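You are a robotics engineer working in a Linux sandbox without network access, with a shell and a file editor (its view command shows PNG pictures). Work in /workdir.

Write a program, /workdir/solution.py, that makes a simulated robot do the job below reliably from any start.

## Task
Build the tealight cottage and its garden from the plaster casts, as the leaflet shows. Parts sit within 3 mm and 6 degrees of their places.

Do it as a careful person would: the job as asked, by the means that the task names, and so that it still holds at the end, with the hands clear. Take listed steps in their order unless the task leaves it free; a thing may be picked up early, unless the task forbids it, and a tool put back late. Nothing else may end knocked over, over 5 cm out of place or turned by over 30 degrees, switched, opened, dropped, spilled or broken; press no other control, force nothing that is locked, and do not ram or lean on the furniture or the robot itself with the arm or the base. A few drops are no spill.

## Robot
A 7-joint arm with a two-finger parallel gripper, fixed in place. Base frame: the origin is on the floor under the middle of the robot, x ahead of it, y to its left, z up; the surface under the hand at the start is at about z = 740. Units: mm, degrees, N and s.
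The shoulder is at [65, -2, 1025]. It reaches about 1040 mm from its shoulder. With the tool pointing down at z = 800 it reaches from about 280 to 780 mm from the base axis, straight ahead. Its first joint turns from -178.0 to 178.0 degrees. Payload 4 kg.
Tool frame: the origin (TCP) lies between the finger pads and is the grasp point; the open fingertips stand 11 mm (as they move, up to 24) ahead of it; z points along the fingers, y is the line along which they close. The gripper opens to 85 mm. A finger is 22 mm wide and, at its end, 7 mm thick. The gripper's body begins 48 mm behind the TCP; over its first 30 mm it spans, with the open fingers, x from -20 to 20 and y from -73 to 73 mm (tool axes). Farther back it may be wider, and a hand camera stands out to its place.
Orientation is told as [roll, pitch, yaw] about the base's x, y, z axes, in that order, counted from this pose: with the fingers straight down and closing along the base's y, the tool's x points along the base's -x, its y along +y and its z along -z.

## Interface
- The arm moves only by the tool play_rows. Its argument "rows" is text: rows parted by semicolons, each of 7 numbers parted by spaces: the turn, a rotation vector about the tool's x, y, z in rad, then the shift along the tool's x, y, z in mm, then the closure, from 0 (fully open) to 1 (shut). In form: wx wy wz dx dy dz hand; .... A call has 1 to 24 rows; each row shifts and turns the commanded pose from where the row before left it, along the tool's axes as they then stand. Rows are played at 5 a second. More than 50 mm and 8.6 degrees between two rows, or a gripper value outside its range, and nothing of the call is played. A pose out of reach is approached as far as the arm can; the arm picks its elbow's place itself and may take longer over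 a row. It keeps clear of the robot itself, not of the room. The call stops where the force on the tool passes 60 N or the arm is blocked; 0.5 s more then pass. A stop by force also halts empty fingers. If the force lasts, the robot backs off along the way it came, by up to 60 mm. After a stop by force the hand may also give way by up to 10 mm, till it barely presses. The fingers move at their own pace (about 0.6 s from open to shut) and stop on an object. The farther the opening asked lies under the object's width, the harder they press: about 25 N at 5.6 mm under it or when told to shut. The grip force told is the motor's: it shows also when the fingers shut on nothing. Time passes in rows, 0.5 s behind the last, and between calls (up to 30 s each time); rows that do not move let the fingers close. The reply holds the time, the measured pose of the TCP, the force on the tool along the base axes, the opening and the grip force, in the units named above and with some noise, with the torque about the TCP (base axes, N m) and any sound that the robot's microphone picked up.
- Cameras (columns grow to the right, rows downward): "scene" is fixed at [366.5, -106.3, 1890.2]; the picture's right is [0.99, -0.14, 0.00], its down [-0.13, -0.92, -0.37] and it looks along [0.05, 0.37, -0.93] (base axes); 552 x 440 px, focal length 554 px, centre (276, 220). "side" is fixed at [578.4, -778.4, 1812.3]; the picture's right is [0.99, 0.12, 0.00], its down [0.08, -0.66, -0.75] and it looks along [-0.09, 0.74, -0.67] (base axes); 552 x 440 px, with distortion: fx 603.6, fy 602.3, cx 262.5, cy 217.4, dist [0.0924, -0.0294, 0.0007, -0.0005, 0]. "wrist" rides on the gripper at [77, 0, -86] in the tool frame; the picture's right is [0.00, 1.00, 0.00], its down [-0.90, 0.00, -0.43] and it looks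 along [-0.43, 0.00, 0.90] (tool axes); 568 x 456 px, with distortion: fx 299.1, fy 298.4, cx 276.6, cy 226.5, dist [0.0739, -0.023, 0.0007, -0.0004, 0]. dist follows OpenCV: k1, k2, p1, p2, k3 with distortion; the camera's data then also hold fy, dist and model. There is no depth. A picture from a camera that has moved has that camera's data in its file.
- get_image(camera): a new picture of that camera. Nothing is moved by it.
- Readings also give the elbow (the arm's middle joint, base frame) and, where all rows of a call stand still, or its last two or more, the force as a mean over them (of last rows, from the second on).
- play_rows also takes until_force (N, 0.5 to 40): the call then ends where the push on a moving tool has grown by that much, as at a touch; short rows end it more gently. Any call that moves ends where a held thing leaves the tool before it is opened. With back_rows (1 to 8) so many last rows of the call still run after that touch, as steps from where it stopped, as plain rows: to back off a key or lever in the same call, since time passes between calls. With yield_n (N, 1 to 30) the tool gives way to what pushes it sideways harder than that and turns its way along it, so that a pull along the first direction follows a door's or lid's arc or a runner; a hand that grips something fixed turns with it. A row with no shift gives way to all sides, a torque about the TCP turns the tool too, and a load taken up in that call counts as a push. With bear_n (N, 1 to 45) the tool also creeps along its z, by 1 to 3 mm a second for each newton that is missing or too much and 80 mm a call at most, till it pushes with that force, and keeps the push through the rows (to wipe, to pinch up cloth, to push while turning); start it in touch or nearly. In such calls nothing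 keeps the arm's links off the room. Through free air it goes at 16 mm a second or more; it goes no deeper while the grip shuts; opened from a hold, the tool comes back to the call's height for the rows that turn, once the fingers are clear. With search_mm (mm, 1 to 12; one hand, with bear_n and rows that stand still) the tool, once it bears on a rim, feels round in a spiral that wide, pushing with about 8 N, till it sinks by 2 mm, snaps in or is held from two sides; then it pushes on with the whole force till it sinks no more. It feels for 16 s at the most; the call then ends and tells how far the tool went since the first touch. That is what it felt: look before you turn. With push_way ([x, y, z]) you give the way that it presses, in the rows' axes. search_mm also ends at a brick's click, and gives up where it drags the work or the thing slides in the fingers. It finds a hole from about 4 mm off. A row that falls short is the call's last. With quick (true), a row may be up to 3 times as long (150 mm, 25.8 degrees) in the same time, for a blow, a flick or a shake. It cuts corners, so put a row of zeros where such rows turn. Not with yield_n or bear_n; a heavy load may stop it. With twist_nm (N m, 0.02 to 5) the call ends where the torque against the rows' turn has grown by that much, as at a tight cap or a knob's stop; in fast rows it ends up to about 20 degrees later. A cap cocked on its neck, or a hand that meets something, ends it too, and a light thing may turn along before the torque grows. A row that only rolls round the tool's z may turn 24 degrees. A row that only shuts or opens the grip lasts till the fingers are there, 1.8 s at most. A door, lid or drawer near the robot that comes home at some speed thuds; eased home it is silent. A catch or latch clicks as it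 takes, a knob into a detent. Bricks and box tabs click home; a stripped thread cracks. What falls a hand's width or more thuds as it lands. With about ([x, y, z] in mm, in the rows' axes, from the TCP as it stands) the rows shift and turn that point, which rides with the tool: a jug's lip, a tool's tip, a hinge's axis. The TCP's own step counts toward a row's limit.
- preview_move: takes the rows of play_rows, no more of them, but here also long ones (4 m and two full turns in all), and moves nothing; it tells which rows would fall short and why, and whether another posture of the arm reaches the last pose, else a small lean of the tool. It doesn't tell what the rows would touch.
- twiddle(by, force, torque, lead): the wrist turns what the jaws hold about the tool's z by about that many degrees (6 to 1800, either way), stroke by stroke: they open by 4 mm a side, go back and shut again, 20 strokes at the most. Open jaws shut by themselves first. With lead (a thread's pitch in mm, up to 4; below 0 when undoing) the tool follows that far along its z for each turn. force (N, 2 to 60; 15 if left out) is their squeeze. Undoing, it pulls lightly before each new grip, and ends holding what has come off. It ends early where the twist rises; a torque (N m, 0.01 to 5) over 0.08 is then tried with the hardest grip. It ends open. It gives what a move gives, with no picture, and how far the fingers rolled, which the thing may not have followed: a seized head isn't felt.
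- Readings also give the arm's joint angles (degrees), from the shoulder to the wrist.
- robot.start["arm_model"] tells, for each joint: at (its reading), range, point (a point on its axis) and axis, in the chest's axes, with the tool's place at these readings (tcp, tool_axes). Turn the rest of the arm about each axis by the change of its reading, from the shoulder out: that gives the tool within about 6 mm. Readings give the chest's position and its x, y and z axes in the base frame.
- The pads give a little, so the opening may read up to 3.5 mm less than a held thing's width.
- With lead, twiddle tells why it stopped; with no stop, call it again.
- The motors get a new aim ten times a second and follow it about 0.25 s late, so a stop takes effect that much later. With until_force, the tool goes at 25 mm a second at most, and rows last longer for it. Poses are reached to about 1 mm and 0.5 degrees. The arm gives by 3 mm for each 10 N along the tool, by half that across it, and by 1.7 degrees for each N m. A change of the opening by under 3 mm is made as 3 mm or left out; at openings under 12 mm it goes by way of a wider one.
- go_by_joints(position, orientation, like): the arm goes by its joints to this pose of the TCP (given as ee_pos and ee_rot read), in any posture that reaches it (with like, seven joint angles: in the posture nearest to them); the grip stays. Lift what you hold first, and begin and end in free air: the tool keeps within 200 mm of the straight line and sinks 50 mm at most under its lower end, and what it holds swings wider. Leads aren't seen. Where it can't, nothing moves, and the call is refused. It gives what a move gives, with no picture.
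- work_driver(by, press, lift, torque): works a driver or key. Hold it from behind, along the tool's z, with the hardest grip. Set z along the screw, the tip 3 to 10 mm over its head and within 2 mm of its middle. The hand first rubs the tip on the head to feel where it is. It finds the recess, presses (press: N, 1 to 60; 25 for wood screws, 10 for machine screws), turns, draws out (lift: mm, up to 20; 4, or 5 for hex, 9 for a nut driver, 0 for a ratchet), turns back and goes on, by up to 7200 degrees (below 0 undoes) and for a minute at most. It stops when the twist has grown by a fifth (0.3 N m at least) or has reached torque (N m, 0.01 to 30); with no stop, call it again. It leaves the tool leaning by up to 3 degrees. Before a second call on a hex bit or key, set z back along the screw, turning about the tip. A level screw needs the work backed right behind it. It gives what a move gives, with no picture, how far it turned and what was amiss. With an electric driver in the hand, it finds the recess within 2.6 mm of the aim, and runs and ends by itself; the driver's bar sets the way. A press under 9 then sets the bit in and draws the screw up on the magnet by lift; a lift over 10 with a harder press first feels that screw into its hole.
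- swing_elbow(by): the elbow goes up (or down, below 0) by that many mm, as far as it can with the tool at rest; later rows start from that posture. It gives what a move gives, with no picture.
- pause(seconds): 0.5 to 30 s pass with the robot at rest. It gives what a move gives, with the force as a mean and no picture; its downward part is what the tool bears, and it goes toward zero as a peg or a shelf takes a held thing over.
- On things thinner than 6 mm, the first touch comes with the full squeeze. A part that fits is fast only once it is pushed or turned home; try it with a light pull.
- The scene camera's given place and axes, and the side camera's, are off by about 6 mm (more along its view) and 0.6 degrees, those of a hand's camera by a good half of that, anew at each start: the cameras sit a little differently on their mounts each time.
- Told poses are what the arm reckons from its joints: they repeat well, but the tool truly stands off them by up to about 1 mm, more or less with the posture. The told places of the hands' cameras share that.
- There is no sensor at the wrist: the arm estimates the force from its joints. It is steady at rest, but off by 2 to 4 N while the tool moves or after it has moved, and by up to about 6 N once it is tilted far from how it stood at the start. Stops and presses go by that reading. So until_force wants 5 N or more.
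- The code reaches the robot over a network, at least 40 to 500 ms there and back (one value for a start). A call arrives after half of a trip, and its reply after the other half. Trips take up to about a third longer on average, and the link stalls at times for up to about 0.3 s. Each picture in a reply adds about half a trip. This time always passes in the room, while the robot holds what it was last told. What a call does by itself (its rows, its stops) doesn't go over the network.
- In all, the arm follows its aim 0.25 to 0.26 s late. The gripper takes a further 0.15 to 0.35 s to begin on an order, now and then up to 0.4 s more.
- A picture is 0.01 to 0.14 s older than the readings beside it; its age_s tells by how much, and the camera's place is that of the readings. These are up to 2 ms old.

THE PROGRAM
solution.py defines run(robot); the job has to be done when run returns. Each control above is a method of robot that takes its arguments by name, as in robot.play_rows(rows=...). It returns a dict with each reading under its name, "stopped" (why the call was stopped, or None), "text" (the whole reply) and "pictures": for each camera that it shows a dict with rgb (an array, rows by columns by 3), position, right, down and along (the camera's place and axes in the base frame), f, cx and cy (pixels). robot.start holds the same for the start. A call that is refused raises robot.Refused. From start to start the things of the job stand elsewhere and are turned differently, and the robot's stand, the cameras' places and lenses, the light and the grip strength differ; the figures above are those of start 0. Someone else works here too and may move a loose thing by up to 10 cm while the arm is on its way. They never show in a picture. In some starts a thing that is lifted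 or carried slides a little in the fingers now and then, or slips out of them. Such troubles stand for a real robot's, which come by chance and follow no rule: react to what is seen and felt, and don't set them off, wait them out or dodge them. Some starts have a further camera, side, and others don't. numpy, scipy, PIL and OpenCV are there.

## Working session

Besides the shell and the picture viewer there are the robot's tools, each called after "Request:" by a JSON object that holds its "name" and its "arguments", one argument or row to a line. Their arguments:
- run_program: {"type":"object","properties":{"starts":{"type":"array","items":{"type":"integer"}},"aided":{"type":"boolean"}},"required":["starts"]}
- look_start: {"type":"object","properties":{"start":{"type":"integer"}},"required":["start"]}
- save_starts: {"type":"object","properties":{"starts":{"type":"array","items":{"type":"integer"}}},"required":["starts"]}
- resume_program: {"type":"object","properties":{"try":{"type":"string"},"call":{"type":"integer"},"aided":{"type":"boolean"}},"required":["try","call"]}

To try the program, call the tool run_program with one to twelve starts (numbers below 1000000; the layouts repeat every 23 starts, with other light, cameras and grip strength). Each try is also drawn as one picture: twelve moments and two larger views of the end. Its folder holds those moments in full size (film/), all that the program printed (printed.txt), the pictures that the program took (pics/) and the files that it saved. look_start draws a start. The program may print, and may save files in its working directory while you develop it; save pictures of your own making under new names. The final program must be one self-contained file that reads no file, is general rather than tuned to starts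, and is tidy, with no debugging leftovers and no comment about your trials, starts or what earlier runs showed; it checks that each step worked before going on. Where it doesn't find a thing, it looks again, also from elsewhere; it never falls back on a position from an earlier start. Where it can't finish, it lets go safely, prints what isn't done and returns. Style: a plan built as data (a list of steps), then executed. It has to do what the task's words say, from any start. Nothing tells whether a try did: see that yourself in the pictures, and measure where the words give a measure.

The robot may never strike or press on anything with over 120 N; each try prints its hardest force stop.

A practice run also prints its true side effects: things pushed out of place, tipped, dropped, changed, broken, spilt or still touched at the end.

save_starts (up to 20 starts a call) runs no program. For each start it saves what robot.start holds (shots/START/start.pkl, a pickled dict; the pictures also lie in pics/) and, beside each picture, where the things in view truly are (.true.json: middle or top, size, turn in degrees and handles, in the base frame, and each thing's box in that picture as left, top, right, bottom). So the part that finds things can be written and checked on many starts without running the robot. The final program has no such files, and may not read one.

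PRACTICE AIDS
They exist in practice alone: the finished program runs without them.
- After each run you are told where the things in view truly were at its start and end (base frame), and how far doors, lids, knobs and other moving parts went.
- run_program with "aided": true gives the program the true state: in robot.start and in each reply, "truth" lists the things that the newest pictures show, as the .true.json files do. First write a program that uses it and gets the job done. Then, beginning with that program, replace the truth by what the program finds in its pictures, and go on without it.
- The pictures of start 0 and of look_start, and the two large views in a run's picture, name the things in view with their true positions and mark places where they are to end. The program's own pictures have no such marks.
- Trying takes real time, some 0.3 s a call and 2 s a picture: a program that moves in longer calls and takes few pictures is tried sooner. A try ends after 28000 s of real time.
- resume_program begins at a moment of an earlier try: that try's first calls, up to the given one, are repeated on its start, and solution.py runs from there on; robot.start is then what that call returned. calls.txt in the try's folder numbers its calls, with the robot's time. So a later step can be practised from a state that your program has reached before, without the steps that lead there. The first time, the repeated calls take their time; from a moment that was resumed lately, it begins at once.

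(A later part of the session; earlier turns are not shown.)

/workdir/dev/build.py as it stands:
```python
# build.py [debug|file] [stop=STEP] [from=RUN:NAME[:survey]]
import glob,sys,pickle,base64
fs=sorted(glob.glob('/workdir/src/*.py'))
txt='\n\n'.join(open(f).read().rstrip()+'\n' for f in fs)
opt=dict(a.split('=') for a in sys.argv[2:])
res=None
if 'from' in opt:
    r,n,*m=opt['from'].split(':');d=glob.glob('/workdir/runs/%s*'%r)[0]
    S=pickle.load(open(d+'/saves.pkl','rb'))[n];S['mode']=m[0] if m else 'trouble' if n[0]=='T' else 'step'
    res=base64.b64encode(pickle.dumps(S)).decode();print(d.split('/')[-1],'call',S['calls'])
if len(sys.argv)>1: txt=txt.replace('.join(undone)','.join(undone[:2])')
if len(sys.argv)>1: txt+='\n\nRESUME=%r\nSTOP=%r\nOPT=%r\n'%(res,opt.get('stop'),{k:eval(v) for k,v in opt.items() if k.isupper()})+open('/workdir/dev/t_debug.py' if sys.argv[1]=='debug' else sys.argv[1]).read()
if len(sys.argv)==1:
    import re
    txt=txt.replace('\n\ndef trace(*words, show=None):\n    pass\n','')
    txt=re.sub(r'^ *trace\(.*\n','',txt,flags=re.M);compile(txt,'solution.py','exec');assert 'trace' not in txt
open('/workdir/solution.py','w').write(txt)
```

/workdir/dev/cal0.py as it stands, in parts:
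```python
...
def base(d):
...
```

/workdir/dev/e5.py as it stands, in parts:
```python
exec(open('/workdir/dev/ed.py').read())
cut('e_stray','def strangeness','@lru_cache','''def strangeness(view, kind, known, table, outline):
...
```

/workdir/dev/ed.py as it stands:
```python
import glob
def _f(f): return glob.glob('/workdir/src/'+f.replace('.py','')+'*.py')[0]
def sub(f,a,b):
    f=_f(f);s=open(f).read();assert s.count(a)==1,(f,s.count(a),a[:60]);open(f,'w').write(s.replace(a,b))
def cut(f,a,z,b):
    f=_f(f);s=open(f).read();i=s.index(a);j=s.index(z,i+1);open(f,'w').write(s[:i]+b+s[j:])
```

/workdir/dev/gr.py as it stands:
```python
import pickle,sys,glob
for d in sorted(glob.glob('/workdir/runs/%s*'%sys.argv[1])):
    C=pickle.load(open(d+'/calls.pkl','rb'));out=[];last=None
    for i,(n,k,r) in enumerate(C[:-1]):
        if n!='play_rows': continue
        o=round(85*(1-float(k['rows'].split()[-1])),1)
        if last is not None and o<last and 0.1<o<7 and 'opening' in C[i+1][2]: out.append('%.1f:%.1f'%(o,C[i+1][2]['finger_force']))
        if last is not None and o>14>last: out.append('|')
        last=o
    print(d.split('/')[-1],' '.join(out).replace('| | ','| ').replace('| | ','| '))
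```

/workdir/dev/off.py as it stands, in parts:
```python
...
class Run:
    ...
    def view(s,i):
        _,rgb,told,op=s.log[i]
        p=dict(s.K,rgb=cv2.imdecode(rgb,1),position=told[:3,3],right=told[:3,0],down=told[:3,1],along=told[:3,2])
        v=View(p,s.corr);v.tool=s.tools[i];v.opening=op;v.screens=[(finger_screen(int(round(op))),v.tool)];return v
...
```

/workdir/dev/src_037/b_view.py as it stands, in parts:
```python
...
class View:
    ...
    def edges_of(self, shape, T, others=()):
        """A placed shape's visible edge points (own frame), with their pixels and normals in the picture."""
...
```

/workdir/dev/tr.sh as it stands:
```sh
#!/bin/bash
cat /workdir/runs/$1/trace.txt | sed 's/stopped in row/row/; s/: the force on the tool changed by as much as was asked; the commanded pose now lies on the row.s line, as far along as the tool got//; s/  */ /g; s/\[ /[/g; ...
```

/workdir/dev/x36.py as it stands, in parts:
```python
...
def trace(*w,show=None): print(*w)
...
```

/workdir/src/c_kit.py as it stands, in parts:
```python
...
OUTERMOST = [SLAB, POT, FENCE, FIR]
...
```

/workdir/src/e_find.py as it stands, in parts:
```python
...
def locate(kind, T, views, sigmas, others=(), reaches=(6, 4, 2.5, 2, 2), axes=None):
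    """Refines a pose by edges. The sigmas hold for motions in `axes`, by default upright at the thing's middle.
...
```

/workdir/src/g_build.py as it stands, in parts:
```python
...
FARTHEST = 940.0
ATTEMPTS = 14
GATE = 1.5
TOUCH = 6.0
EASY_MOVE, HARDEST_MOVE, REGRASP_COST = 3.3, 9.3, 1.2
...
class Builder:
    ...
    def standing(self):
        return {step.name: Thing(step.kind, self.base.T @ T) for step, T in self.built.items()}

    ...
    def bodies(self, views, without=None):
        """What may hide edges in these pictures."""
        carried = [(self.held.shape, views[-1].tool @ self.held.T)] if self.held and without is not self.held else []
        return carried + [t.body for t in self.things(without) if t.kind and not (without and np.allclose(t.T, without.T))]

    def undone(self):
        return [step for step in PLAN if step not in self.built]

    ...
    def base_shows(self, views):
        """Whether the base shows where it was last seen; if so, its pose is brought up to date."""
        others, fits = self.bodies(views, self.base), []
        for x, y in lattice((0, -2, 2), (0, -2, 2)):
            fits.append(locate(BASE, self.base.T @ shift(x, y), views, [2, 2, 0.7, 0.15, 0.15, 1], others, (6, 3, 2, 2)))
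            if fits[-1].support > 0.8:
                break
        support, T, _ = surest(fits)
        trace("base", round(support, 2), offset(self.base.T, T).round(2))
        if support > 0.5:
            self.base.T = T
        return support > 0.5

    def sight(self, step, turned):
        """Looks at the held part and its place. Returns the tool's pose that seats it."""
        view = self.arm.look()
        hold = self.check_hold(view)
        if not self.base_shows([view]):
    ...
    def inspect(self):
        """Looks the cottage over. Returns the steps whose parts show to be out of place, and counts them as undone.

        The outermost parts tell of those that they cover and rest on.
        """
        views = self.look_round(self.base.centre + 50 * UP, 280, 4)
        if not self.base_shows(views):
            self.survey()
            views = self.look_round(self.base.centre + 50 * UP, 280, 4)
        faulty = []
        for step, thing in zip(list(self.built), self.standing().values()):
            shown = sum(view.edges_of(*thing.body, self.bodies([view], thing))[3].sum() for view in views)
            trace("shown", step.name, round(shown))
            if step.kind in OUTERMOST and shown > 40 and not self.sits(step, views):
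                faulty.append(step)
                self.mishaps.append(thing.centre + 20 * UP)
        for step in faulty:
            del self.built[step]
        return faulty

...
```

```bash
cd /workdir && python3 - <<'E'
exec(open('dev/ed.py').read())
sub('g_build','''        """Whether the base shows where it was last seen; if so, its pose is brought up to date."""
''','''        """Whether the base shows where it was last seen; if so, its pose is brought up to date.

        Where the cottage hides the base, the part of it that shows most has to tell.
        """
''')
sub('g_build','''        if support > 0.5:
            self.base.T = T
        return support > 0.5
''','''        if support > 0.5:
            self.base.T = T
        elif self.built and self.shown(self.base, views) < WELL_SHOWN:
            part = max(self.standing().values(), key=partial(self.shown, views=views))
            support = locate(part.kind, part.T, views, [1] * 6, self.bodies(views, part), (4, 2.5, 2)).support
            trace("hidden base", round(self.shown(self.base, views)), part.kind.name, round(support, 2))
        return support > 0.5
''')
sub('g_build','''    def undone(self):
''','''    def shown(self, thing, views):
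        """How much of a thing's edges these pictures would show."""
        return sum(view.edges_of(*thing.body, self.bodies([view], thing))[3].sum() for view in views)

    def undone(self):
''')
sub('g_build','''            shown = sum(view.edges_of(*thing.body, self.bodies([view], thing))[3].sum() for view in views)
''','')
sub('g_build','step.kind in OUTERMOST and shown > 40 and','step.kind in OUTERMOST and self.shown(thing, views) > WELL_SHOWN and')
sub('g_build','ATTEMPTS = 14\n','ATTEMPTS = 14\nWELL_SHOWN = 40\n')
E
grep -n "shown" src/*.py; python3 dev/build.py debug
```

```text
src/a_geom.py:211:        shown = crease | ((n1 * sight).sum(1) * (n2 * sight).sum(1) < 0)
src/a_geom.py:212:        points, tangents = points[shown], tangents[shown]
src/b_view.py:114:        shown = self.within(moved, 2)
src/b_view.py:116:        return (self.sample(self.wide_ridges if coarse else self.ridges, moved) - STRAY_RIDGE) * shown @ weights, weights.sum()
src/e_find.py:297:        shown = view.within(pixels, 3) & (abs(unit(eye)[1]) > 0.2)
src/e_find.py:299:            shown &= ~shape.hides(apply(inv(T), view.eye), apply(inv(T), points))
src/e_find.py:300:        values += list(view.sample(tints(view.rgb), pixels[None])[0, shown])
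src/e_stray.py:65:        shown = np.abs((normals * unit(view.eye - centres)[:, None]).sum(-1)) / 2
src/e_stray.py:66:        total = total + (shown * view.sample(mark, pixels) * view.within(pixels)).sum(1)
src/e_stray.py:67:        area = area + shown.sum(1)
src/e_stray.py:83:    points, met, shown = points + centres[:, None], 0.0, 1e-6
src/e_stray.py:93:        shown = shown + np.bincount(poses, weights, len(centres))
src/e_stray.py:94:    return met / shown
src/e_stray.py:108:    shown = np.array([view.sample(mark, view.project(cells)) * view.within(view.project(cells))
src/e_stray.py:110:    cells = cells[(shown.sum(0) > 1.2) & (shown.min(0) > -0.7)]
src/g_build.py:73:    def shown(self, thing, views):
src/g_build.py:429:        elif self.built and self.shown(self.base, views) < WELL_SHOWN:
src/g_build.py:430:            part = max(self.standing().values(), key=partial(self.shown, views=views))
src/g_build.py:432:            trace("hidden base", round(self.shown(self.base, views)), part.kind.name, round(support, 2))
src/g_build.py:673:            trace("shown", step.name, round(shown))
src/g_build.py:674:            if step.kind in OUTERMOST and self.shown(thing, views) > WELL_SHOWN and not self.sits(step, views):
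```

```bash
cd /workdir && sed -i '/trace("shown", step.name, round(shown))/d' src/g_build.py && python3 dev/build.py debug
```

```text
(no output)
```

Request:
{"name": "run_program", "arguments": {
  "starts": [91,98,99,119,120,121,122,123,124,125,126,137]
}}

```text
start 91: the program ran to its end; ended at 1404 s after 734 calls; force stops 0; side effects: none; picture: runs/060_start91/film.png
truly, at the start (base frame, mm): garden base middle [441.0, 295.0, 748.0], turned -70.0 degrees; battery tealight middle [599.0, 168.0, 757.0], turned 50.0 degrees; corner post middle [487.0, 544.0, 776.0], turned -12.0 degrees; corner post middle [150.0, 698.0, 776.0], turned -22.0 degrees; corner post middle [466.0, 501.0, 776.0], turned -65.0 degrees; corner post middle [166.0, 535.0, 776.0], turned 173.0 degrees; picket fence middle [184.0, 346.0, 764.0], turned -40.0 degrees; picket fence middle [210.0, 376.0, 764.0], turned -40.0 degrees; side wall middle [236.0, 407.0, 776.0], turned -40.0 degrees; side wall middle [262.0, 437.0, 776.0], turned -40.0 degrees; door wall middle [288.0, 468.0, 776.0], turned -40.0 degrees; window wall middle [314.0, 498.0, 776.0], turned -40.0 degrees; cottage gable middle [68.0, 509.0, 770.0], turned 131.0 degrees; roof slab middle [710.0, -68.0, 754.0], turned -139.0 degrees; chimney pot middle [865.0, 94.0, 752.0], turned 148.0 degrees; potted fir middle [637.0, -27.0, 769.0], turned 102.0 degrees
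truly, at the end (base frame, mm): garden base middle [441.0, 295.0, 748.0], turned -70.0 degrees; battery tealight middle [463.0, 303.0, 767.0], turned 57.0 degrees; corner post middle [510.0, 269.0, 783.0], turned 110.0 degrees; corner post middle [477.0, 359.0, 783.0], turned -160.0 degrees; corner post middle [449.0, 247.0, 783.0], turned 20.0 degrees; corner post middle [417.0, 338.0, 783.0], turned -70.0 degrees; picket fence middle [393.0, 231.0, 764.0], turned 110.0 degrees; picket fence middle [363.0, 314.0, 764.0], turned 110.0 degrees; side wall middle [480.0, 258.0, 784.0], turned 20.0 degrees; side wall middle [447.0, 348.0, 784.0], turned 20.0 degrees; door wall middle [433.0, 293.0, 784.0], turned -70.0 degrees; window wall middle [493.0, 314.0, 784.0], turned -70.0 degrees; cottage gable middle [479.0, 258.0, 842.0], turned 110.0 degrees; roof slab middle [495.0, 315.0, 842.0], turned 110.0 degrees; chimney pot middle [479.0, 258.0, 873.0], turned 138.0 degrees; potted fir middle [384.0, 358.0, 777.0], turned 121.0 degrees
front slab: the base is not where it was.
The cottage and its garden are built.
built 20 N 21.9 presses 20

start 98: the program ran to its end; ended at 1426 s after 692 calls; force stops 0; side effects: none; picture: runs/060_start98/film.png
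truly, at the start (base frame, mm): garden base middle [467.0, 315.0, 748.0], turned -101.0 degrees; battery tealight middle [614.0, 14.0, 757.0], turned -51.0 degrees; corner post middle [168.0, 589.0, 776.0], turned 151.0 degrees; corner post middle [178.0, 498.0, 776.0], turned -56.0 degrees; corner post middle [211.0, 563.0, 776.0], turned 97.0 degrees; corner post middle [591.0, 435.0, 776.0], turned 83.0 degrees; picket fence middle [244.0, 381.0, 764.0], turned -45.0 degrees; picket fence middle [272.0, 409.0, 764.0], turned -45.0 degrees; side wall middle [301.0, 438.0, 776.0], turned -45.0 degrees; side wall middle [329.0, 466.0, 776.0], turned -45.0 degrees; door wall middle [357.0, 495.0, 776.0], turned -45.0 degrees; window wall middle [385.0, 523.0, 776.0], turned -45.0 degrees; cottage gable middle [152.0, 703.0, 770.0], turned 60.0 degrees; roof slab middle [565.0, 118.0, 754.0], turned -28.0 degrees; chimney pot middle [812.0, 58.0, 752.0], turned 146.0 degrees; potted fir middle [704.0, -48.0, 769.0], turned 43.0 degrees
truly, at the end (base frame, mm): garden base middle [467.0, 315.0, 748.0], turned -101.0 degrees; battery tealight middle [490.0, 311.0, 767.0], turned -54.0 degrees; corner post middle [449.0, 270.0, 783.0], turned -11.0 degrees; corner post middle [512.0, 257.0, 783.0], turned 79.0 degrees; corner post middle [530.0, 352.0, 783.0], turned 169.0 degrees; corner post middle [467.0, 364.0, 783.0], turned -101.0 degrees; picket fence middle [393.0, 284.0, 764.0], turned 79.0 degrees; picket fence middle [409.0, 371.0, 764.0], turned 79.0 degrees; side wall middle [480.0, 264.0, 784.0], turned 169.0 degrees; side wall middle [499.0, 358.0, 784.0], turned -11.0 degrees; door wall middle [458.0, 316.0, 784.0], turned 79.0 degrees; window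 wall middle [520.0, 305.0, 784.0], turned 79.0 degrees; cottage gable middle [499.0, 358.0, 842.0], turned -101.0 degrees; roof slab middle [523.0, 305.0, 842.0], turned 79.0 degrees; chimney pot middle [480.0, 264.0, 873.0], turned 150.0 degrees; potted fir middle [450.0, 398.0, 777.0], turned -148.0 degrees
tealight: the tealight is not where it was.
back slab: it has shifted in the fingers.
The cottage and its garden are built.
built 20 N 17.5 presses 21

start 99: the program ran to its end; ended at 1412 s after 664 calls; force stops 0; side effects: none; picture: runs/060_start99/film.png
truly, at the start (base frame, mm): garden base middle [440.0, 357.0, 748.0], turned 40.0 degrees; battery tealight middle [676.0, 194.0, 757.0], turned -48.0 degrees; corner post middle [298.0, 268.0, 776.0], turned -146.0 degrees; corner post middle [198.0, 693.0, 776.0], turned -54.0 degrees; corner post middle [428.0, 522.0, 776.0], turned 162.0 degrees; corner post middle [401.0, 581.0, 776.0], turned 128.0 degrees; picket fence middle [157.0, 416.0, 764.0], turned -68.0 degrees; picket fence middle [194.0, 431.0, 764.0], turned -68.0 degrees; side wall middle [231.0, 447.0, 776.0], turned -68.0 degrees; side wall middle [268.0, 462.0, 776.0], turned -68.0 degrees; door wall middle [305.0, 477.0, 776.0], turned -68.0 degrees; window wall middle [342.0, 492.0, 776.0], turned -68.0 degrees; cottage gable middle [21.0, 544.0, 770.0], turned 14.0 degrees; roof slab middle [692.0, 6.0, 754.0], turned -37.0 degrees; chimney pot middle [593.0, 329.0, 752.0], turned 19.0 degrees; potted fir middle [545.0, 235.0, 769.0], turned -71.0 degrees
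truly, at the end (base frame, mm): garden base middle [440.0, 357.0, 748.0], turned 40.0 degrees; battery tealight middle [424.0, 374.0, 767.0], turned -53.0 degrees; corner post middle [441.0, 429.0, 783.0], turned -140.0 degrees; corner post middle [367.0, 367.0, 783.0], turned -50.0 degrees; corner post middle [482.0, 381.0, 783.0], turned 131.0 degrees; corner post middle [409.0, 318.0, 783.0], turned 41.0 degrees; picket fence middle [517.0, 334.0, 764.0], turned -140.0 degrees; picket fence middle [450.0, 277.0, 764.0], turned 40.0 degrees; side wall middle [461.0, 405.0, 784.0], turned 131.0 degrees; side wall middle [388.0, 343.0, 784.0], turned 131.0 degrees; door wall middle [446.0, 350.0, 784.0], turned -140.0 degrees; window wall middle [404.0, 398.0, 784.0], turned 40.0 degrees; cottage gable middle [461.0, 405.0, 842.0], turned 41.0 degrees; roof slab middle [403.0, 400.0, 842.0], turned -140.0 degrees; chimney pot middle [388.0, 343.0, 873.0], turned 14.0 degrees; potted fir middle [402.0, 281.0, 777.0], turned 14.0 degrees
The cottage and its garden are built.
built 20 N 30.5 presses 20

start 119: the program ran to its end; ended at 1274 s after 710 calls; force stops 0; side effects: none; picture: runs/060_start119/film.png
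truly, at the start (base frame, mm): garden base middle [465.0, 303.0, 748.0], turned -52.0 degrees; battery tealight middle [806.0, 150.0, 757.0], turned -179.0 degrees; corner post middle [244.0, 695.0, 776.0], turned -8.0 degrees; corner post middle [187.0, 514.0, 776.0], turned -107.0 degrees; corner post middle [369.0, 215.0, 776.0], turned -104.0 degrees; corner post middle [479.0, 517.0, 776.0], turned 118.0 degrees; picket fence middle [231.0, 370.0, 764.0], turned -47.0 degrees; picket fence middle [261.0, 397.0, 764.0], turned -47.0 degrees; side wall middle [290.0, 424.0, 776.0], turned -47.0 degrees; side wall middle [319.0, 452.0, 776.0], turned -47.0 degrees; door wall middle [348.0, 479.0, 776.0], turned -47.0 degrees; window wall middle [378.0, 506.0, 776.0], turned -47.0 degrees; cottage gable middle [258.0, 596.0, 770.0], turned 143.0 degrees; roof slab middle [499.0, 56.0, 754.0], turned 144.0 degrees; chimney pot middle [665.0, -63.0, 752.0], turned 149.0 degrees; potted fir middle [661.0, 251.0, 769.0], turned -31.0 degrees
truly, at the end (base frame, mm): garden base middle [465.0, 303.0, 748.0], turned -52.0 degrees; battery tealight middle [484.0, 317.0, 767.0], turned -66.0 degrees; corner post middle [479.0, 374.0, 783.0], turned -141.0 degrees; corner post middle [429.0, 334.0, 783.0], turned -52.0 degrees; corner post middle [538.0, 299.0, 783.0], turned 129.0 degrees; corner post middle [488.0, 259.0, 783.0], turned 39.0 degrees; picket fence middle [440.0, 227.0, 764.0], turned 128.0 degrees; picket fence middle [386.0, 296.0, 764.0], turned -52.0 degrees; side wall middle [514.0, 279.0, 784.0], turned 38.0 degrees; side wall middle [454.0, 354.0, 784.0], turned 38.0 degrees; door wall middle [458.0, 297.0, 784.0], turned -52.0 degrees;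 window wall middle [508.0, 336.0, 784.0], turned -52.0 degrees; cottage gable middle [514.0, 279.0, 842.0], turned 128.0 degrees; roof slab middle [458.0, 296.0, 842.0], turned -52.0 degrees; chimney pot middle [454.0, 354.0, 873.0], turned 144.0 degrees; potted fir middle [488.0, 221.0, 777.0], turned 142.0 degrees
right wall: it has shifted in the fingers.
The cottage and its garden are built.
built 20 N 26.4 presses 20

start 120: the program ran to its end; ended at 764 s after 411 calls; force stops 0; side effects: ct back broken; picture: runs/060_start120/film.png
truly, at the start (base frame, mm): garden base middle [544.0, 471.0, 748.0], turned -36.0 degrees; battery tealight middle [758.0, 384.0, 757.0], turned 90.0 degrees; corner post middle [93.0, 611.0, 776.0], turned -170.0 degrees; corner post middle [297.0, 367.0, 776.0], turned 122.0 degrees; corner post middle [214.0, 571.0, 776.0], turned 39.0 degrees; corner post middle [116.0, 518.0, 776.0], turned -162.0 degrees; picket fence middle [272.0, 455.0, 764.0], turned -36.0 degrees; picket fence middle [295.0, 487.0, 764.0], turned -36.0 degrees; side wall middle [319.0, 520.0, 776.0], turned -36.0 degrees; side wall middle [343.0, 552.0, 776.0], turned -36.0 degrees; door wall middle [366.0, 584.0, 776.0], turned -36.0 degrees; window wall middle [390.0, 617.0, 776.0], turned -36.0 degrees; cottage gable middle [189.0, 659.0, 770.0], turned -34.0 degrees; roof slab middle [592.0, 166.0, 754.0], turned 61.0 degrees; chimney pot middle [676.0, 21.0, 752.0], turned 71.0 degrees; potted fir middle [904.0, 287.0, 769.0], turned -36.0 degrees
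truly, at the end (base frame, mm): garden base middle [544.0, 471.0, 748.0], turned -36.0 degrees; battery tealight middle [558.0, 490.0, 767.0], turned 98.0 degrees; corner post middle [538.0, 544.0, 783.0], turned -126.0 degrees; corner post middle [578.0, 435.0, 783.0], turned 53.0 degrees; corner post middle [500.0, 492.0, 783.0], turned -37.0 degrees; corner post middle [616.0, 487.0, 783.0], turned 145.0 degrees; picket fence middle [272.0, 455.0, 764.0], turned -36.0 degrees; picket fence middle [295.0, 487.0, 764.0], turned -36.0 degrees; side wall middle [319.0, 520.0, 776.0], turned -36.0 degrees; side wall middle [343.0, 552.0, 776.0], turned -36.0 degrees; door wall middle [366.0, 584.0, 776.0], turned -36.0 degrees; window wall middle [-3110.0, -13790.0, -59972.0], turned 144.0 degrees; cottage gable middle [189.0, 659.0, 770.0], turned -34.0 degrees; roof slab middle [592.0, 166.0, 754.0], turned 61.0 degrees; chimney pot middle [676.0, 21.0, 752.0], turned 71.0 degrees; potted fir middle [904.0, 287.0, 769.0], turned -36.0 degrees
front right post: it has shifted in the fingers.
window wall: it does not sit in its place.
Looking again: no window wall in sight.
Looking again: no window wall in sight.
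Looking again: no window wall in sight.
Stopping: the window wall could not be set.
Not done: window wall, left wall.
built 5 N 32.9 presses 6

start 121: the program ran to its end; ended at 1350 s after 712 calls; force stops 0; side effects: none; picture: runs/060_start121/film.png
truly, at the start (base frame, mm): garden base middle [467.0, 315.0, 748.0], turned -101.0 degrees; battery tealight middle [614.0, 14.0, 757.0], turned -51.0 degrees; corner post middle [168.0, 589.0, 776.0], turned 151.0 degrees; corner post middle [178.0, 498.0, 776.0], turned -56.0 degrees; corner post middle [211.0, 563.0, 776.0], turned 97.0 degrees; corner post middle [591.0, 435.0, 776.0], turned 83.0 degrees; picket fence middle [244.0, 381.0, 764.0], turned -45.0 degrees; picket fence middle [272.0, 409.0, 764.0], turned -45.0 degrees; side wall middle [301.0, 438.0, 776.0], turned -45.0 degrees; side wall middle [329.0, 466.0, 776.0], turned -45.0 degrees; door wall middle [357.0, 495.0, 776.0], turned -45.0 degrees; window wall middle [385.0, 523.0, 776.0], turned -45.0 degrees; cottage gable middle [152.0, 703.0, 770.0], turned 60.0 degrees; roof slab middle [565.0, 118.0, 754.0], turned -28.0 degrees; chimney pot middle [812.0, 58.0, 752.0], turned 146.0 degrees; potted fir middle [704.0, -48.0, 769.0], turned 43.0 degrees
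truly, at the end (base frame, mm): garden base middle [467.0, 315.0, 748.0], turned -101.0 degrees; battery tealight middle [490.0, 310.0, 767.0], turned -44.0 degrees; corner post middle [468.0, 364.0, 783.0], turned -101.0 degrees; corner post middle [449.0, 269.0, 783.0], turned -11.0 degrees; corner post middle [530.0, 352.0, 783.0], turned 169.0 degrees; corner post middle [512.0, 257.0, 783.0], turned 79.0 degrees; picket fence middle [393.0, 284.0, 764.0], turned 79.0 degrees; picket fence middle [409.0, 371.0, 764.0], turned 79.0 degrees; side wall middle [481.0, 263.0, 784.0], turned 169.0 degrees; side wall middle [499.0, 358.0, 784.0], turned 169.0 degrees; door wall middle [459.0, 316.0, 784.0], turned 79.0 degrees; window wall middle [522.0, 304.0, 784.0], turned -101.0 degrees; cottage gable middle [499.0, 358.0, 842.0], turned 79.0 degrees; roof slab middle [523.0, 304.0, 842.0], turned 79.0 degrees; chimney pot middle [481.0, 264.0, 873.0], turned 150.0 degrees; potted fir middle [449.0, 398.0, 777.0], turned -148.0 degrees
front slab: a move ended early (stopped in row 6: the held thing left the tool; the commanded pose is now the measured one).
The cottage and its garden are built.
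built 20 N 17.9 presses 20

start 122: the program ran to its end; ended at 1086 s after 614 calls; force stops 0; side effects: none; picture: runs/060_start122/film.png
truly, at the start (base frame, mm): garden base middle [440.0, 357.0, 748.0], turned 40.0 degrees; battery tealight middle [676.0, 194.0, 757.0], turned -48.0 degrees; corner post middle [298.0, 268.0, 776.0], turned -146.0 degrees; corner post middle [198.0, 693.0, 776.0], turned -54.0 degrees; corner post middle [428.0, 522.0, 776.0], turned 162.0 degrees; corner post middle [401.0, 581.0, 776.0], turned 128.0 degrees; picket fence middle [157.0, 416.0, 764.0], turned -68.0 degrees; picket fence middle [194.0, 431.0, 764.0], turned -68.0 degrees; side wall middle [231.0, 447.0, 776.0], turned -68.0 degrees; side wall middle [268.0, 462.0, 776.0], turned -68.0 degrees; door wall middle [305.0, 477.0, 776.0], turned -68.0 degrees; window wall middle [342.0, 492.0, 776.0], turned -68.0 degrees; cottage gable middle [21.0, 544.0, 770.0], turned 14.0 degrees; roof slab middle [692.0, 6.0, 754.0], turned -37.0 degrees; chimney pot middle [593.0, 329.0, 752.0], turned 19.0 degrees; potted fir middle [545.0, 235.0, 769.0], turned -71.0 degrees
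truly, at the end (base frame, mm): garden base middle [440.0, 357.0, 748.0], turned 40.0 degrees; battery tealight middle [425.0, 375.0, 767.0], turned -50.0 degrees; corner post middle [367.0, 367.0, 783.0], turned -49.0 degrees; corner post middle [441.0, 429.0, 783.0], turned -140.0 degrees; corner post middle [409.0, 319.0, 783.0], turned 40.0 degrees; corner post middle [482.0, 381.0, 783.0], turned 130.0 degrees; picket fence middle [517.0, 334.0, 764.0], turned -140.0 degrees; picket fence middle [450.0, 277.0, 764.0], turned -140.0 degrees; side wall middle [462.0, 405.0, 784.0], turned 130.0 degrees; side wall middle [388.0, 343.0, 784.0], turned 131.0 degrees; door wall middle [446.0, 349.0, 784.0], turned -140.0 degrees; window wall middle [404.0, 398.0, 784.0], turned 40.0 degrees; cottage gable middle [461.0, 405.0, 842.0], turned 40.0 degrees; roof slab middle [403.0, 400.0, 842.0], turned -140.0 degrees; chimney pot middle [388.0, 343.0, 873.0], turned 14.0 degrees; potted fir middle [521.0, 382.0, 777.0], turned -76.0 degrees
The cottage and its garden are built.
built 20 N 19.1 presses 20

start 123: the program ran to its end; ended at 1262 s after 662 calls; force stops 0; side effects: none; picture: runs/060_start123/film.png
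truly, at the start (base frame, mm): garden base middle [502.0, 338.0, 748.0], turned 44.0 degrees; battery tealight middle [544.0, 166.0, 757.0], turned -52.0 degrees; corner post middle [460.0, 621.0, 776.0], turned 1.0 degrees; corner post middle [206.0, 660.0, 776.0], turned 129.0 degrees; corner post middle [121.0, 519.0, 776.0], turned -134.0 degrees; corner post middle [167.0, 503.0, 776.0], turned -147.0 degrees; picket fence middle [266.0, 322.0, 764.0], turned -26.0 degrees; picket fence middle [283.0, 358.0, 764.0], turned -26.0 degrees; side wall middle [301.0, 394.0, 776.0], turned -26.0 degrees; side wall middle [318.0, 430.0, 776.0], turned -26.0 degrees; door wall middle [335.0, 466.0, 776.0], turned -26.0 degrees; window wall middle [352.0, 502.0, 776.0], turned -26.0 degrees; cottage gable middle [225.0, 564.0, 770.0], turned -129.0 degrees; roof slab middle [751.0, -103.0, 754.0], turned -131.0 degrees; chimney pot middle [662.0, -27.0, 752.0], turned 71.0 degrees; potted fir middle [720.0, 132.0, 769.0], turned -104.0 degrees
truly, at the end (base frame, mm): garden base middle [502.0, 338.0, 748.0], turned 44.0 degrees; battery tealight middle [486.0, 354.0, 767.0], turned -52.0 degrees; corner post middle [429.0, 345.0, 783.0], turned -46.0 degrees; corner post middle [473.0, 298.0, 783.0], turned 44.0 degrees; corner post middle [498.0, 411.0, 783.0], turned -137.0 degrees; corner post middle [542.0, 365.0, 783.0], turned 134.0 degrees; picket fence middle [580.0, 320.0, 764.0], turned -136.0 degrees; picket fence middle [517.0, 260.0, 764.0], turned -136.0 degrees; side wall middle [520.0, 388.0, 784.0], turned 134.0 degrees; side wall middle [451.0, 322.0, 784.0], turned 134.0 degrees; door wall middle [507.0, 332.0, 784.0], turned -136.0 degrees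; window wall middle [463.0, 378.0, 784.0], turned -136.0 degrees; cottage gable middle [451.0, 321.0, 842.0], turned -136.0 degrees; roof slab middle [462.0, 379.0, 842.0], turned -136.0 degrees; chimney pot middle [451.0, 321.0, 873.0], turned 71.0 degrees; potted fir middle [468.0, 260.0, 777.0], turned -16.0 degrees
The cottage and its garden are built.
built 20 N 27.1 presses 21

start 124: the program ran to its end; ended at 1218 s after 673 calls; force stops 0; side effects: none; picture: runs/060_start124/film.png
truly, at the start (base frame, mm): garden base middle [494.0, 355.0, 748.0], turned -49.0 degrees; battery tealight middle [409.0, 238.0, 757.0], turned -141.0 degrees; corner post middle [567.0, 199.0, 776.0], turned -87.0 degrees; corner post middle [452.0, 751.0, 776.0], turned -20.0 degrees; corner post middle [281.0, 599.0, 776.0], turned -136.0 degrees; corner post middle [335.0, 261.0, 776.0], turned 162.0 degrees; picket fence middle [301.0, 463.0, 764.0], turned -55.0 degrees; picket fence middle [334.0, 486.0, 764.0], turned -55.0 degrees; side wall middle [366.0, 509.0, 776.0], turned -55.0 degrees; side wall middle [399.0, 532.0, 776.0], turned -55.0 degrees; door wall middle [432.0, 555.0, 776.0], turned -55.0 degrees; window wall middle [465.0, 578.0, 776.0], turned -55.0 degrees; cottage gable middle [159.0, 622.0, 770.0], turned 88.0 degrees; roof slab middle [680.0, 236.0, 754.0], turned -115.0 degrees; chimney pot middle [711.0, 105.0, 752.0], turned -112.0 degrees; potted fir middle [880.0, 229.0, 769.0], turned 136.0 degrees
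truly, at the end (base frame, mm): garden base middle [494.0, 355.0, 748.0], turned -49.0 degrees; battery tealight middle [511.0, 371.0, 767.0], turned -145.0 degrees; corner post middle [455.0, 385.0, 783.0], turned -49.0 degrees; corner post middle [503.0, 428.0, 783.0], turned -139.0 degrees; corner post middle [518.0, 313.0, 783.0], turned 42.0 degrees; corner post middle [567.0, 356.0, 783.0], turned 131.0 degrees; picket fence middle [473.0, 278.0, 764.0], turned 131.0 degrees; picket fence middle [414.0, 345.0, 764.0], turned -49.0 degrees; side wall middle [543.0, 334.0, 784.0], turned 41.0 degrees; side wall middle [479.0, 407.0, 784.0], turned -139.0 degrees; door wall middle [487.0, 349.0, 784.0], turned -49.0 degrees; window wall middle [535.0, 392.0, 784.0], turned -49.0 degrees; cottage gable middle [480.0, 406.0, 842.0], turned 131.0 degrees; roof slab middle [537.0, 392.0, 842.0], turned 131.0 degrees; chimney pot middle [479.0, 407.0, 873.0], turned -122.0 degrees; potted fir middle [521.0, 275.0, 777.0], turned -78.0 degrees
The cottage and its garden are built.
built 20 N 21.2 presses 20

start 125: the program ran to its end; ended at 1234 s after 645 calls; force stops 0; side effects: none; picture: runs/060_start125/film.png
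truly, at the start (base frame, mm): garden base middle [459.0, 218.0, 748.0], turned -134.0 degrees; battery tealight middle [669.0, 166.0, 757.0], turned 0.0 degrees; corner post middle [183.0, 358.0, 776.0], turned 169.0 degrees; corner post middle [290.0, 237.0, 776.0], turned 48.0 degrees; corner post middle [301.0, 141.0, 776.0], turned -141.0 degrees; corner post middle [312.0, 548.0, 776.0], turned 34.0 degrees; picket fence middle [241.0, 298.0, 764.0], turned -46.0 degrees; picket fence middle [269.0, 326.0, 764.0], turned -46.0 degrees; side wall middle [298.0, 354.0, 776.0], turned -46.0 degrees; side wall middle [326.0, 382.0, 776.0], turned -46.0 degrees; door wall middle [355.0, 410.0, 776.0], turned -46.0 degrees; window wall middle [384.0, 438.0, 776.0], turned -46.0 degrees; cottage gable middle [189.0, 604.0, 770.0], turned -21.0 degrees; roof slab middle [509.0, -51.0, 754.0], turned 135.0 degrees; chimney pot middle [739.0, 71.0, 752.0], turned -117.0 degrees; potted fir middle [749.0, 141.0, 769.0], turned -23.0 degrees
truly, at the end (base frame, mm): garden base middle [459.0, 218.0, 748.0], turned -134.0 degrees; battery tealight middle [476.0, 201.0, 767.0], turned 0.0 degrees; corner post middle [419.0, 190.0, 783.0], turned -44.0 degrees; corner post middle [465.0, 145.0, 783.0], turned 46.0 degrees; corner post middle [532.0, 214.0, 783.0], turned 135.0 degrees; corner post middle [486.0, 258.0, 783.0], turned -135.0 degrees; picket fence middle [381.0, 233.0, 764.0], turned 45.0 degrees; picket fence middle [442.0, 296.0, 764.0], turned 45.0 degrees; side wall middle [441.0, 168.0, 784.0], turned -44.0 degrees; side wall middle [509.0, 236.0, 784.0], turned 135.0 degrees; door wall middle [452.0, 224.0, 784.0], turned 45.0 degrees; window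 wall middle [498.0, 180.0, 784.0], turned 46.0 degrees; cottage gable middle [442.0, 168.0, 842.0], turned 45.0 degrees; roof slab middle [451.0, 225.0, 842.0], turned -135.0 degrees; chimney pot middle [442.0, 168.0, 873.0], turned -116.0 degrees; potted fir middle [381.0, 185.0, 777.0], turned -22.0 degrees
The cottage and its garden are built.
built 20 N 20.9 presses 20

start 126: the program ran to its end; ended at 1242 s after 690 calls; force stops 0; side effects: none; picture: runs/060_start126/film.png
truly, at the start (base frame, mm): garden base middle [427.0, 324.0, 748.0], turned 149.0 degrees; battery tealight middle [747.0, 104.0, 757.0], turned 111.0 degrees; corner post middle [400.0, 597.0, 776.0], turned -130.0 degrees; corner post middle [501.0, 456.0, 776.0], turned 0.0 degrees; corner post middle [259.0, 648.0, 776.0], turned -175.0 degrees; corner post middle [518.0, 551.0, 776.0], turned 61.0 degrees; picket fence middle [204.0, 432.0, 764.0], turned -49.0 degrees; picket fence middle [235.0, 458.0, 764.0], turned -49.0 degrees; side wall middle [265.0, 484.0, 776.0], turned -49.0 degrees; side wall middle [295.0, 510.0, 776.0], turned -49.0 degrees; door wall middle [326.0, 536.0, 776.0], turned -49.0 degrees; window wall middle [356.0, 562.0, 776.0], turned -49.0 degrees; cottage gable middle [106.0, 695.0, 770.0], turned -173.0 degrees; roof slab middle [517.0, 111.0, 754.0], turned -69.0 degrees; chimney pot middle [637.0, -6.0, 752.0], turned 110.0 degrees; potted fir middle [676.0, 330.0, 769.0], turned -35.0 degrees
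truly, at the end (base frame, mm): garden base middle [427.0, 324.0, 748.0], turned 149.0 degrees; battery tealight middle [416.0, 304.0, 767.0], turned 110.0 degrees; corner post middle [357.0, 301.0, 783.0], turned -30.0 degrees; corner post middle [390.0, 356.0, 783.0], turned -121.0 degrees; corner post middle [472.0, 307.0, 783.0], turned 149.0 degrees; corner post middle [440.0, 252.0, 783.0], turned 59.0 degrees; picket fence middle [424.0, 404.0, 764.0], turned -30.0 degrees; picket fence middle [499.0, 359.0, 764.0], turned -30.0 degrees; side wall middle [374.0, 329.0, 784.0], turned 59.0 degrees; side wall middle [456.0, 280.0, 784.0], turned -120.0 degrees; door wall middle [431.0, 332.0, 784.0], turned 149.0 degrees; window wall middle [399.0, 277.0, 784.0], turned -31.0 degrees; cottage gable middle [457.0, 280.0, 842.0], turned 149.0 degrees; roof slab middle [432.0, 334.0, 842.0], turned 149.0 degrees; chimney pot middle [456.0, 280.0, 873.0], turned 109.0 degrees; potted fir middle [511.0, 312.0, 777.0], turned 145.0 degrees
front slab: the slab is not where it was.
The cottage and its garden are built.
built 20 N 23.3 presses 20

start 137: the program ran to its end; ended at 1272 s after 717 calls; force stops 0; side effects: none; picture: runs/060_start137/film.png
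truly, at the start (base frame, mm): garden base middle [441.0, 295.0, 748.0], turned -70.0 degrees; battery tealight middle [599.0, 168.0, 757.0], turned 50.0 degrees; corner post middle [487.0, 544.0, 776.0], turned -12.0 degrees; corner post middle [150.0, 698.0, 776.0], turned -22.0 degrees; corner post middle [466.0, 501.0, 776.0], turned -65.0 degrees; corner post middle [166.0, 535.0, 776.0], turned 173.0 degrees; picket fence middle [184.0, 346.0, 764.0], turned -40.0 degrees; picket fence middle [210.0, 376.0, 764.0], turned -40.0 degrees; side wall middle [236.0, 407.0, 776.0], turned -40.0 degrees; side wall middle [262.0, 437.0, 776.0], turned -40.0 degrees; door wall middle [288.0, 468.0, 776.0], turned -40.0 degrees; window wall middle [314.0, 498.0, 776.0], turned -40.0 degrees; cottage gable middle [68.0, 509.0, 770.0], turned 131.0 degrees; roof slab middle [710.0, -68.0, 754.0], turned -139.0 degrees; chimney pot middle [865.0, 94.0, 752.0], turned 148.0 degrees; potted fir middle [637.0, -28.0, 769.0], turned 102.0 degrees
truly, at the end (base frame, mm): garden base middle [441.0, 295.0, 748.0], turned -70.0 degrees; battery tealight middle [463.0, 304.0, 767.0], turned 54.0 degrees; corner post middle [509.0, 269.0, 783.0], turned 110.0 degrees; corner post middle [477.0, 359.0, 783.0], turned -160.0 degrees; corner post middle [449.0, 247.0, 783.0], turned 20.0 degrees; corner post middle [416.0, 337.0, 783.0], turned -69.0 degrees; picket fence middle [393.0, 231.0, 764.0], turned 110.0 degrees; picket fence middle [363.0, 314.0, 764.0], turned 110.0 degrees; side wall middle [479.0, 258.0, 784.0], turned -160.0 degrees; side wall middle [446.0, 348.0, 784.0], turned -160.0 degrees; door wall middle [433.0, 292.0, 784.0], turned -70.0 degrees;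 window wall middle [492.0, 314.0, 784.0], turned 110.0 degrees; cottage gable middle [480.0, 258.0, 842.0], turned 110.0 degrees; roof slab middle [495.0, 315.0, 842.0], turned 110.0 degrees; chimney pot middle [480.0, 258.0, 873.0], turned 138.0 degrees; potted fir middle [384.0, 358.0, 777.0], turned 122.0 degrees
right fence: it has shifted in the fingers.
right fence: a move ended early (stopped in row 6: the held thing left the tool; the commanded pose is now the measured one).
The cottage and its garden are built.
built 20 N 25.2 presses 20
```

```bash
cd /workdir; tail -5 solution.py; dev/tr.sh 060_start120 | sed -n '/STEP window wall/,$p' | head -50; python3 dev/gr.py 060; grep -h -B6 -A3 "hidden base\|TROUBLE the base" runs/060_start91/trace.txt runs/060_start137/trace.txt
```

```text
            raise Trouble('flipped',thing)
        return _carry(self,step)
    Builder.carry_out=_flipping
if 'CRUSH' in OPT: CRUSH_COST=OPT['CRUSH']
if 'STRONG' in OPT: STRONG_JAWS=OPT['STRONG']
STEP window wall @218
elbow 12 2
[50/67] pin window wall 0.99 [53.] [0.8 -0.1 0. 0. 0. -0.2]
grasp True 2.3 6.85 lean 10 11 tips 0 3
[51/68] between 0.92 [0.36 -0.12 0.01 -0. 0. 0.02] [0.15 0.11 0.18 0.02 0.02 0.28]
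opening 6.7 39.5 [1.5 1.6 0.]
[52/69] hold 0.9 [1.22] [0. 0. 0.] [0.12 -0.32 -0.01 -0.26 -0.03 -0.47]
[53/70] hold 0.96 [1.27] [0. 0. 0.] [0.09 -0.16 -0.01 -0.06 -0. -0.47]
base 0.98 [-0.04 0.96 0.03 0.02 -0.02 -0.01]
[54/70] guide back left post 0 [0. 0. 0.]
[55/70] guide back right post 0 [-0.06 -0.14 -0.]
miss [0.52 -0.19 13.18] [-0.21 -0.32 -0.21] stray 0.61
[56/71] hold 0.93 [1.24] [0. 0. 0.] [0.06 -0.18 -0.01 -0.07 0.02 -0.48]
base 0.97 [0.1 0.22 -0. 0.01 -0.04 0.02]
[57/71] guide back left post 0 [0. 0. 0.]
[58/71] guide back right post 0 [-0.09 -0.15 -0.]
miss [0.37 0.54 0.69] [-0.14 0.64 -0.03] stray 0.67
[59/72] hold 0.96 [1.25] [0. 0. 0.] [0.04 -0.16 -0.01 -0.05 0.02 -0.48]
base 0.97 [-0.02 -0.12 -0.11 0.02 -0.01 0.01]
[60/72] guide back left post 0 [0. 0. 0.]
[61/72] guide back right post 0 [-0. -0.14 -0.]
miss [0.34 -0.59 -0.95] [0.08 -0.13 0.07] stray 0.70
[62/73] hold 0.94 [1.25] [0. 0. 0.] [0.06 -0.18 -0.01 -0.07 0.02 -0.48]
base 0.97 [0.03 -0.09 -0. 0.01 0. -0.02]
[63/73] guide back left post 0 [0. 0. 0.]
[64/73] guide back right post 0 [0.03 -0.13 0.]
miss [0.25 0.52 -0.02] [-0.17 0.32 -0.] stray 0.60
[65/74] hold 0.95 [1.24] [0. 0. 0.] [0.11 -0.16 -0.01 -0.04 -0. -0.46]
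base 0.96 [-0.01 -0.03 0.07 0.01 -0.04 0.05]
[66/74] guide back left post 0 [0. 0. 0.]
[67/74] guide back right post 0 [-0.11 -0.2 -0.]
miss [-0.28 -0.26 0.39] [-0.05 0.74 0.03] stray 0.52
[68/75] hold 0.98 [1.3] [0. 0. 0.] [0.08 -0.17 -0.01 -0.06 0.01 -0.5]
base 0.98 [-0.13 0.01 -0.16 0. 0.04 -0.05]
[69/75] guide back left post 0 [0. 0. 0.]
[70/75] guide back right post 0 [-0.03 -0.11 -0.]
miss [0.15 0.36 0.6] [0.35 -0.13 0.23] stray 0.39
SOUND @250 heard: crash
pressed - [1.6 0.2 -1.6] [0.29 -0.42 17.77] depth 56
base 0.96 [0.3 -0.14 0.14 0.04 -0.01 0.01]
elbow 9 3
[71/78] verify window wall 0.43 [-0.18 0.29 5. 0.51 0.52 0.28] [-48. -17. -40. -41.] 3
TROUBLE it does not sit in its place T0 @259
base 0.95 [-1.73 0.07 0.12 0. 0.02 0.07]
elbow 10 5
slot 0 side wall 0.27 [-29. -34. -33. -68. -44. -46. -36. -101. -49. -68. -74. -90.] [26.7 0.5 0. 0. 0. 0.1] 0.22
slot 1 window wall 0.84 [62. 46. 10. -24. 115. 115. 27. -25. -31. -33. -41. -52.] [-0.5 -0.1 0. 0. 0. -0.1] 0.79
slot 2 side wall 0.89 [90. 91. 21. 2. 35. 21. -10. -24. -41. -25. -56. -58.] [-0.3 -0.2 0. 0. 0. 0.] 0.78
slot 3 side wall 0.91 [93. 92. 5. -3. 40. 25. -16. -41. -57. -60. -40. -53.] [-0.4 -0.2 0. 0. 0. 0.1] 0.78
slot 4 fence 0.83 [-6. -6. 7. -51. -23. -13. -2. -77. 108. 108. 0. -13.] [-0.2 -0.2 0. 0. 0. 0.1] 0.74
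060_start119 | 6.5:0.1 6.5:1.4 3.3:27.5 | 6.5:0.9 3.3:27.0 | 6.5:0.1 6.5:1.7 3.3:27.0 | 6.5:1.4 3.3:18.0 | 6.5:0.0 6.5:1.9 3.3:19.6 | |
060_start120 | 6.5:0.7 3.3:39.5 |
060_start121 | | | | | | |
060_start122 | | | | | | |
060_start123 | 6.5:0.0 6.5:0.6 3.3:30.5 | 6.5:2.0 3.3:31.1 | 6.5:0.6 3.3:30.1 | 6.5:1.1 3.3:18.5 | |
060_start124 | 6.5:0.1 3.3:22.8 | 6.5:0.6 3.3:21.0 | 6.5:0.1 3.3:23.6 | 6.5:0.4 3.3:20.5 | 5.6:1.6 2.5:25.4 | 5.6:22.6 |
060_start125 | 6.5:0.1 3.3:20.4 | 6.5:1.0 3.3:20.7 | 6.5:0.1 3.3:21.2 | 6.5:0.2 3.3:19.8 | |
060_start126 | 6.5:0.9 3.3:15.7 | 6.5:0.1 3.3:23.7 | 6.5:0.5 3.3:24.0 | 6.5:0.3 3.3:23.3 | |
060_start137 | 6.5:0.6 3.3:16.6 | 6.5:0.5 3.3:26.2 | 6.5:0.9 3.3:26.2 | 6.5:0.1 3.3:26.8 | 5.6:1.5 2.5:29.8 5.6:1.5 2.5:30.8 |
060_start91 | 6.5:0.0 3.3:23.0 | 6.5:0.9 3.3:15.1 | 6.5:0.1 3.3:24.9 | 6.5:0.9 3.3:14.3 | 5.6:1.2 2.5:26.6 |
060_start98 | | | | | | |
060_start99 | 6.5:1.4 3.3:22.5 | 6.5:0.1 6.5:1.6 3.3:19.0 | 6.5:0.0 6.5:1.9 3.3:31.6 | 6.5:0.0 6.5:0.4 6.5:2.0 3.3:30.8 | |
base 0.72 [ 1.87 -1.13 -0.1   0.01 -0.01 -0.69]
[191/135] guide left gable 0 [-0.01  0.09  0.  ]
[192/135] guide right gable 0 [-0.16  0.06  0.  ]
miss [-1.38  1.47  0.05] [-0.93  0.21 -0.1 ] stray 2.01
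[193/136] hold 0.91 [1.14] [0. 0. 0.] [ 0.08  0.06 -0.12 -0.01 -0.04  0.26]
base 0.0 [0. 0. 0. 0. 0. 0.]
hidden base 2 ridge 0.24
TROUBLE the base is not where it was T0 @452
[194/137] hold 0.84 [1.11] [0. 0. 0.] [ 0.09 -0.03 -0.07  0.01 -0.04  0.18]
down [ 0.11 -0.56 -0.41] [-3.3 -0.1  1. ]
elbow 9 5
--
base 0.81 [ 0.61  0.   -0.02  0.   -0.    0.11]
[199/157] guide left gable 0 [-0.24  0.06  0.  ]
[200/157] guide right gable 0 [ 0.57 -0.26 -0.  ]
miss [-2.22 -3.12 12.77] [-0.01 -0.01 -0.02] stray 2.52
[201/158] hold SLID 0.91 [0.98 1.03 0.9 ] [0. 1. 0.] [-0.02  0.12 -0.01  0.03  0.16 -0.1 ]
base 0.0 [0. 0. 0. 0. 0. 0.]
hidden base 1 ridge 0.9
[202/158] guide left gable 0 [-0.39 -0.02 -0.  ]
[203/158] guide right gable 0 [ 0.17 -0.12 -0.  ]
miss [-0.06 -0.01 -1.  ] [-0.06 -0.59  0.2 ] stray 0.36
[204/159] hold 0.91 [1.18] [0. 0. 0.] [-0.01  0.13 -0.02  0.02  0.16 -0.09]
base 0.0 [0. 0. 0. 0. 0. 0.]
hidden base 1 ridge 0.91
[205/159] guide left gable 0 [-0.35  0.04 -0.  ]
[206/159] guide right gable 0 [ 0.26 -0.05 -0.  ]
miss [-0.01 -0.04 -0.09] [-0.04 -0.62  0.19] stray 0.14
```

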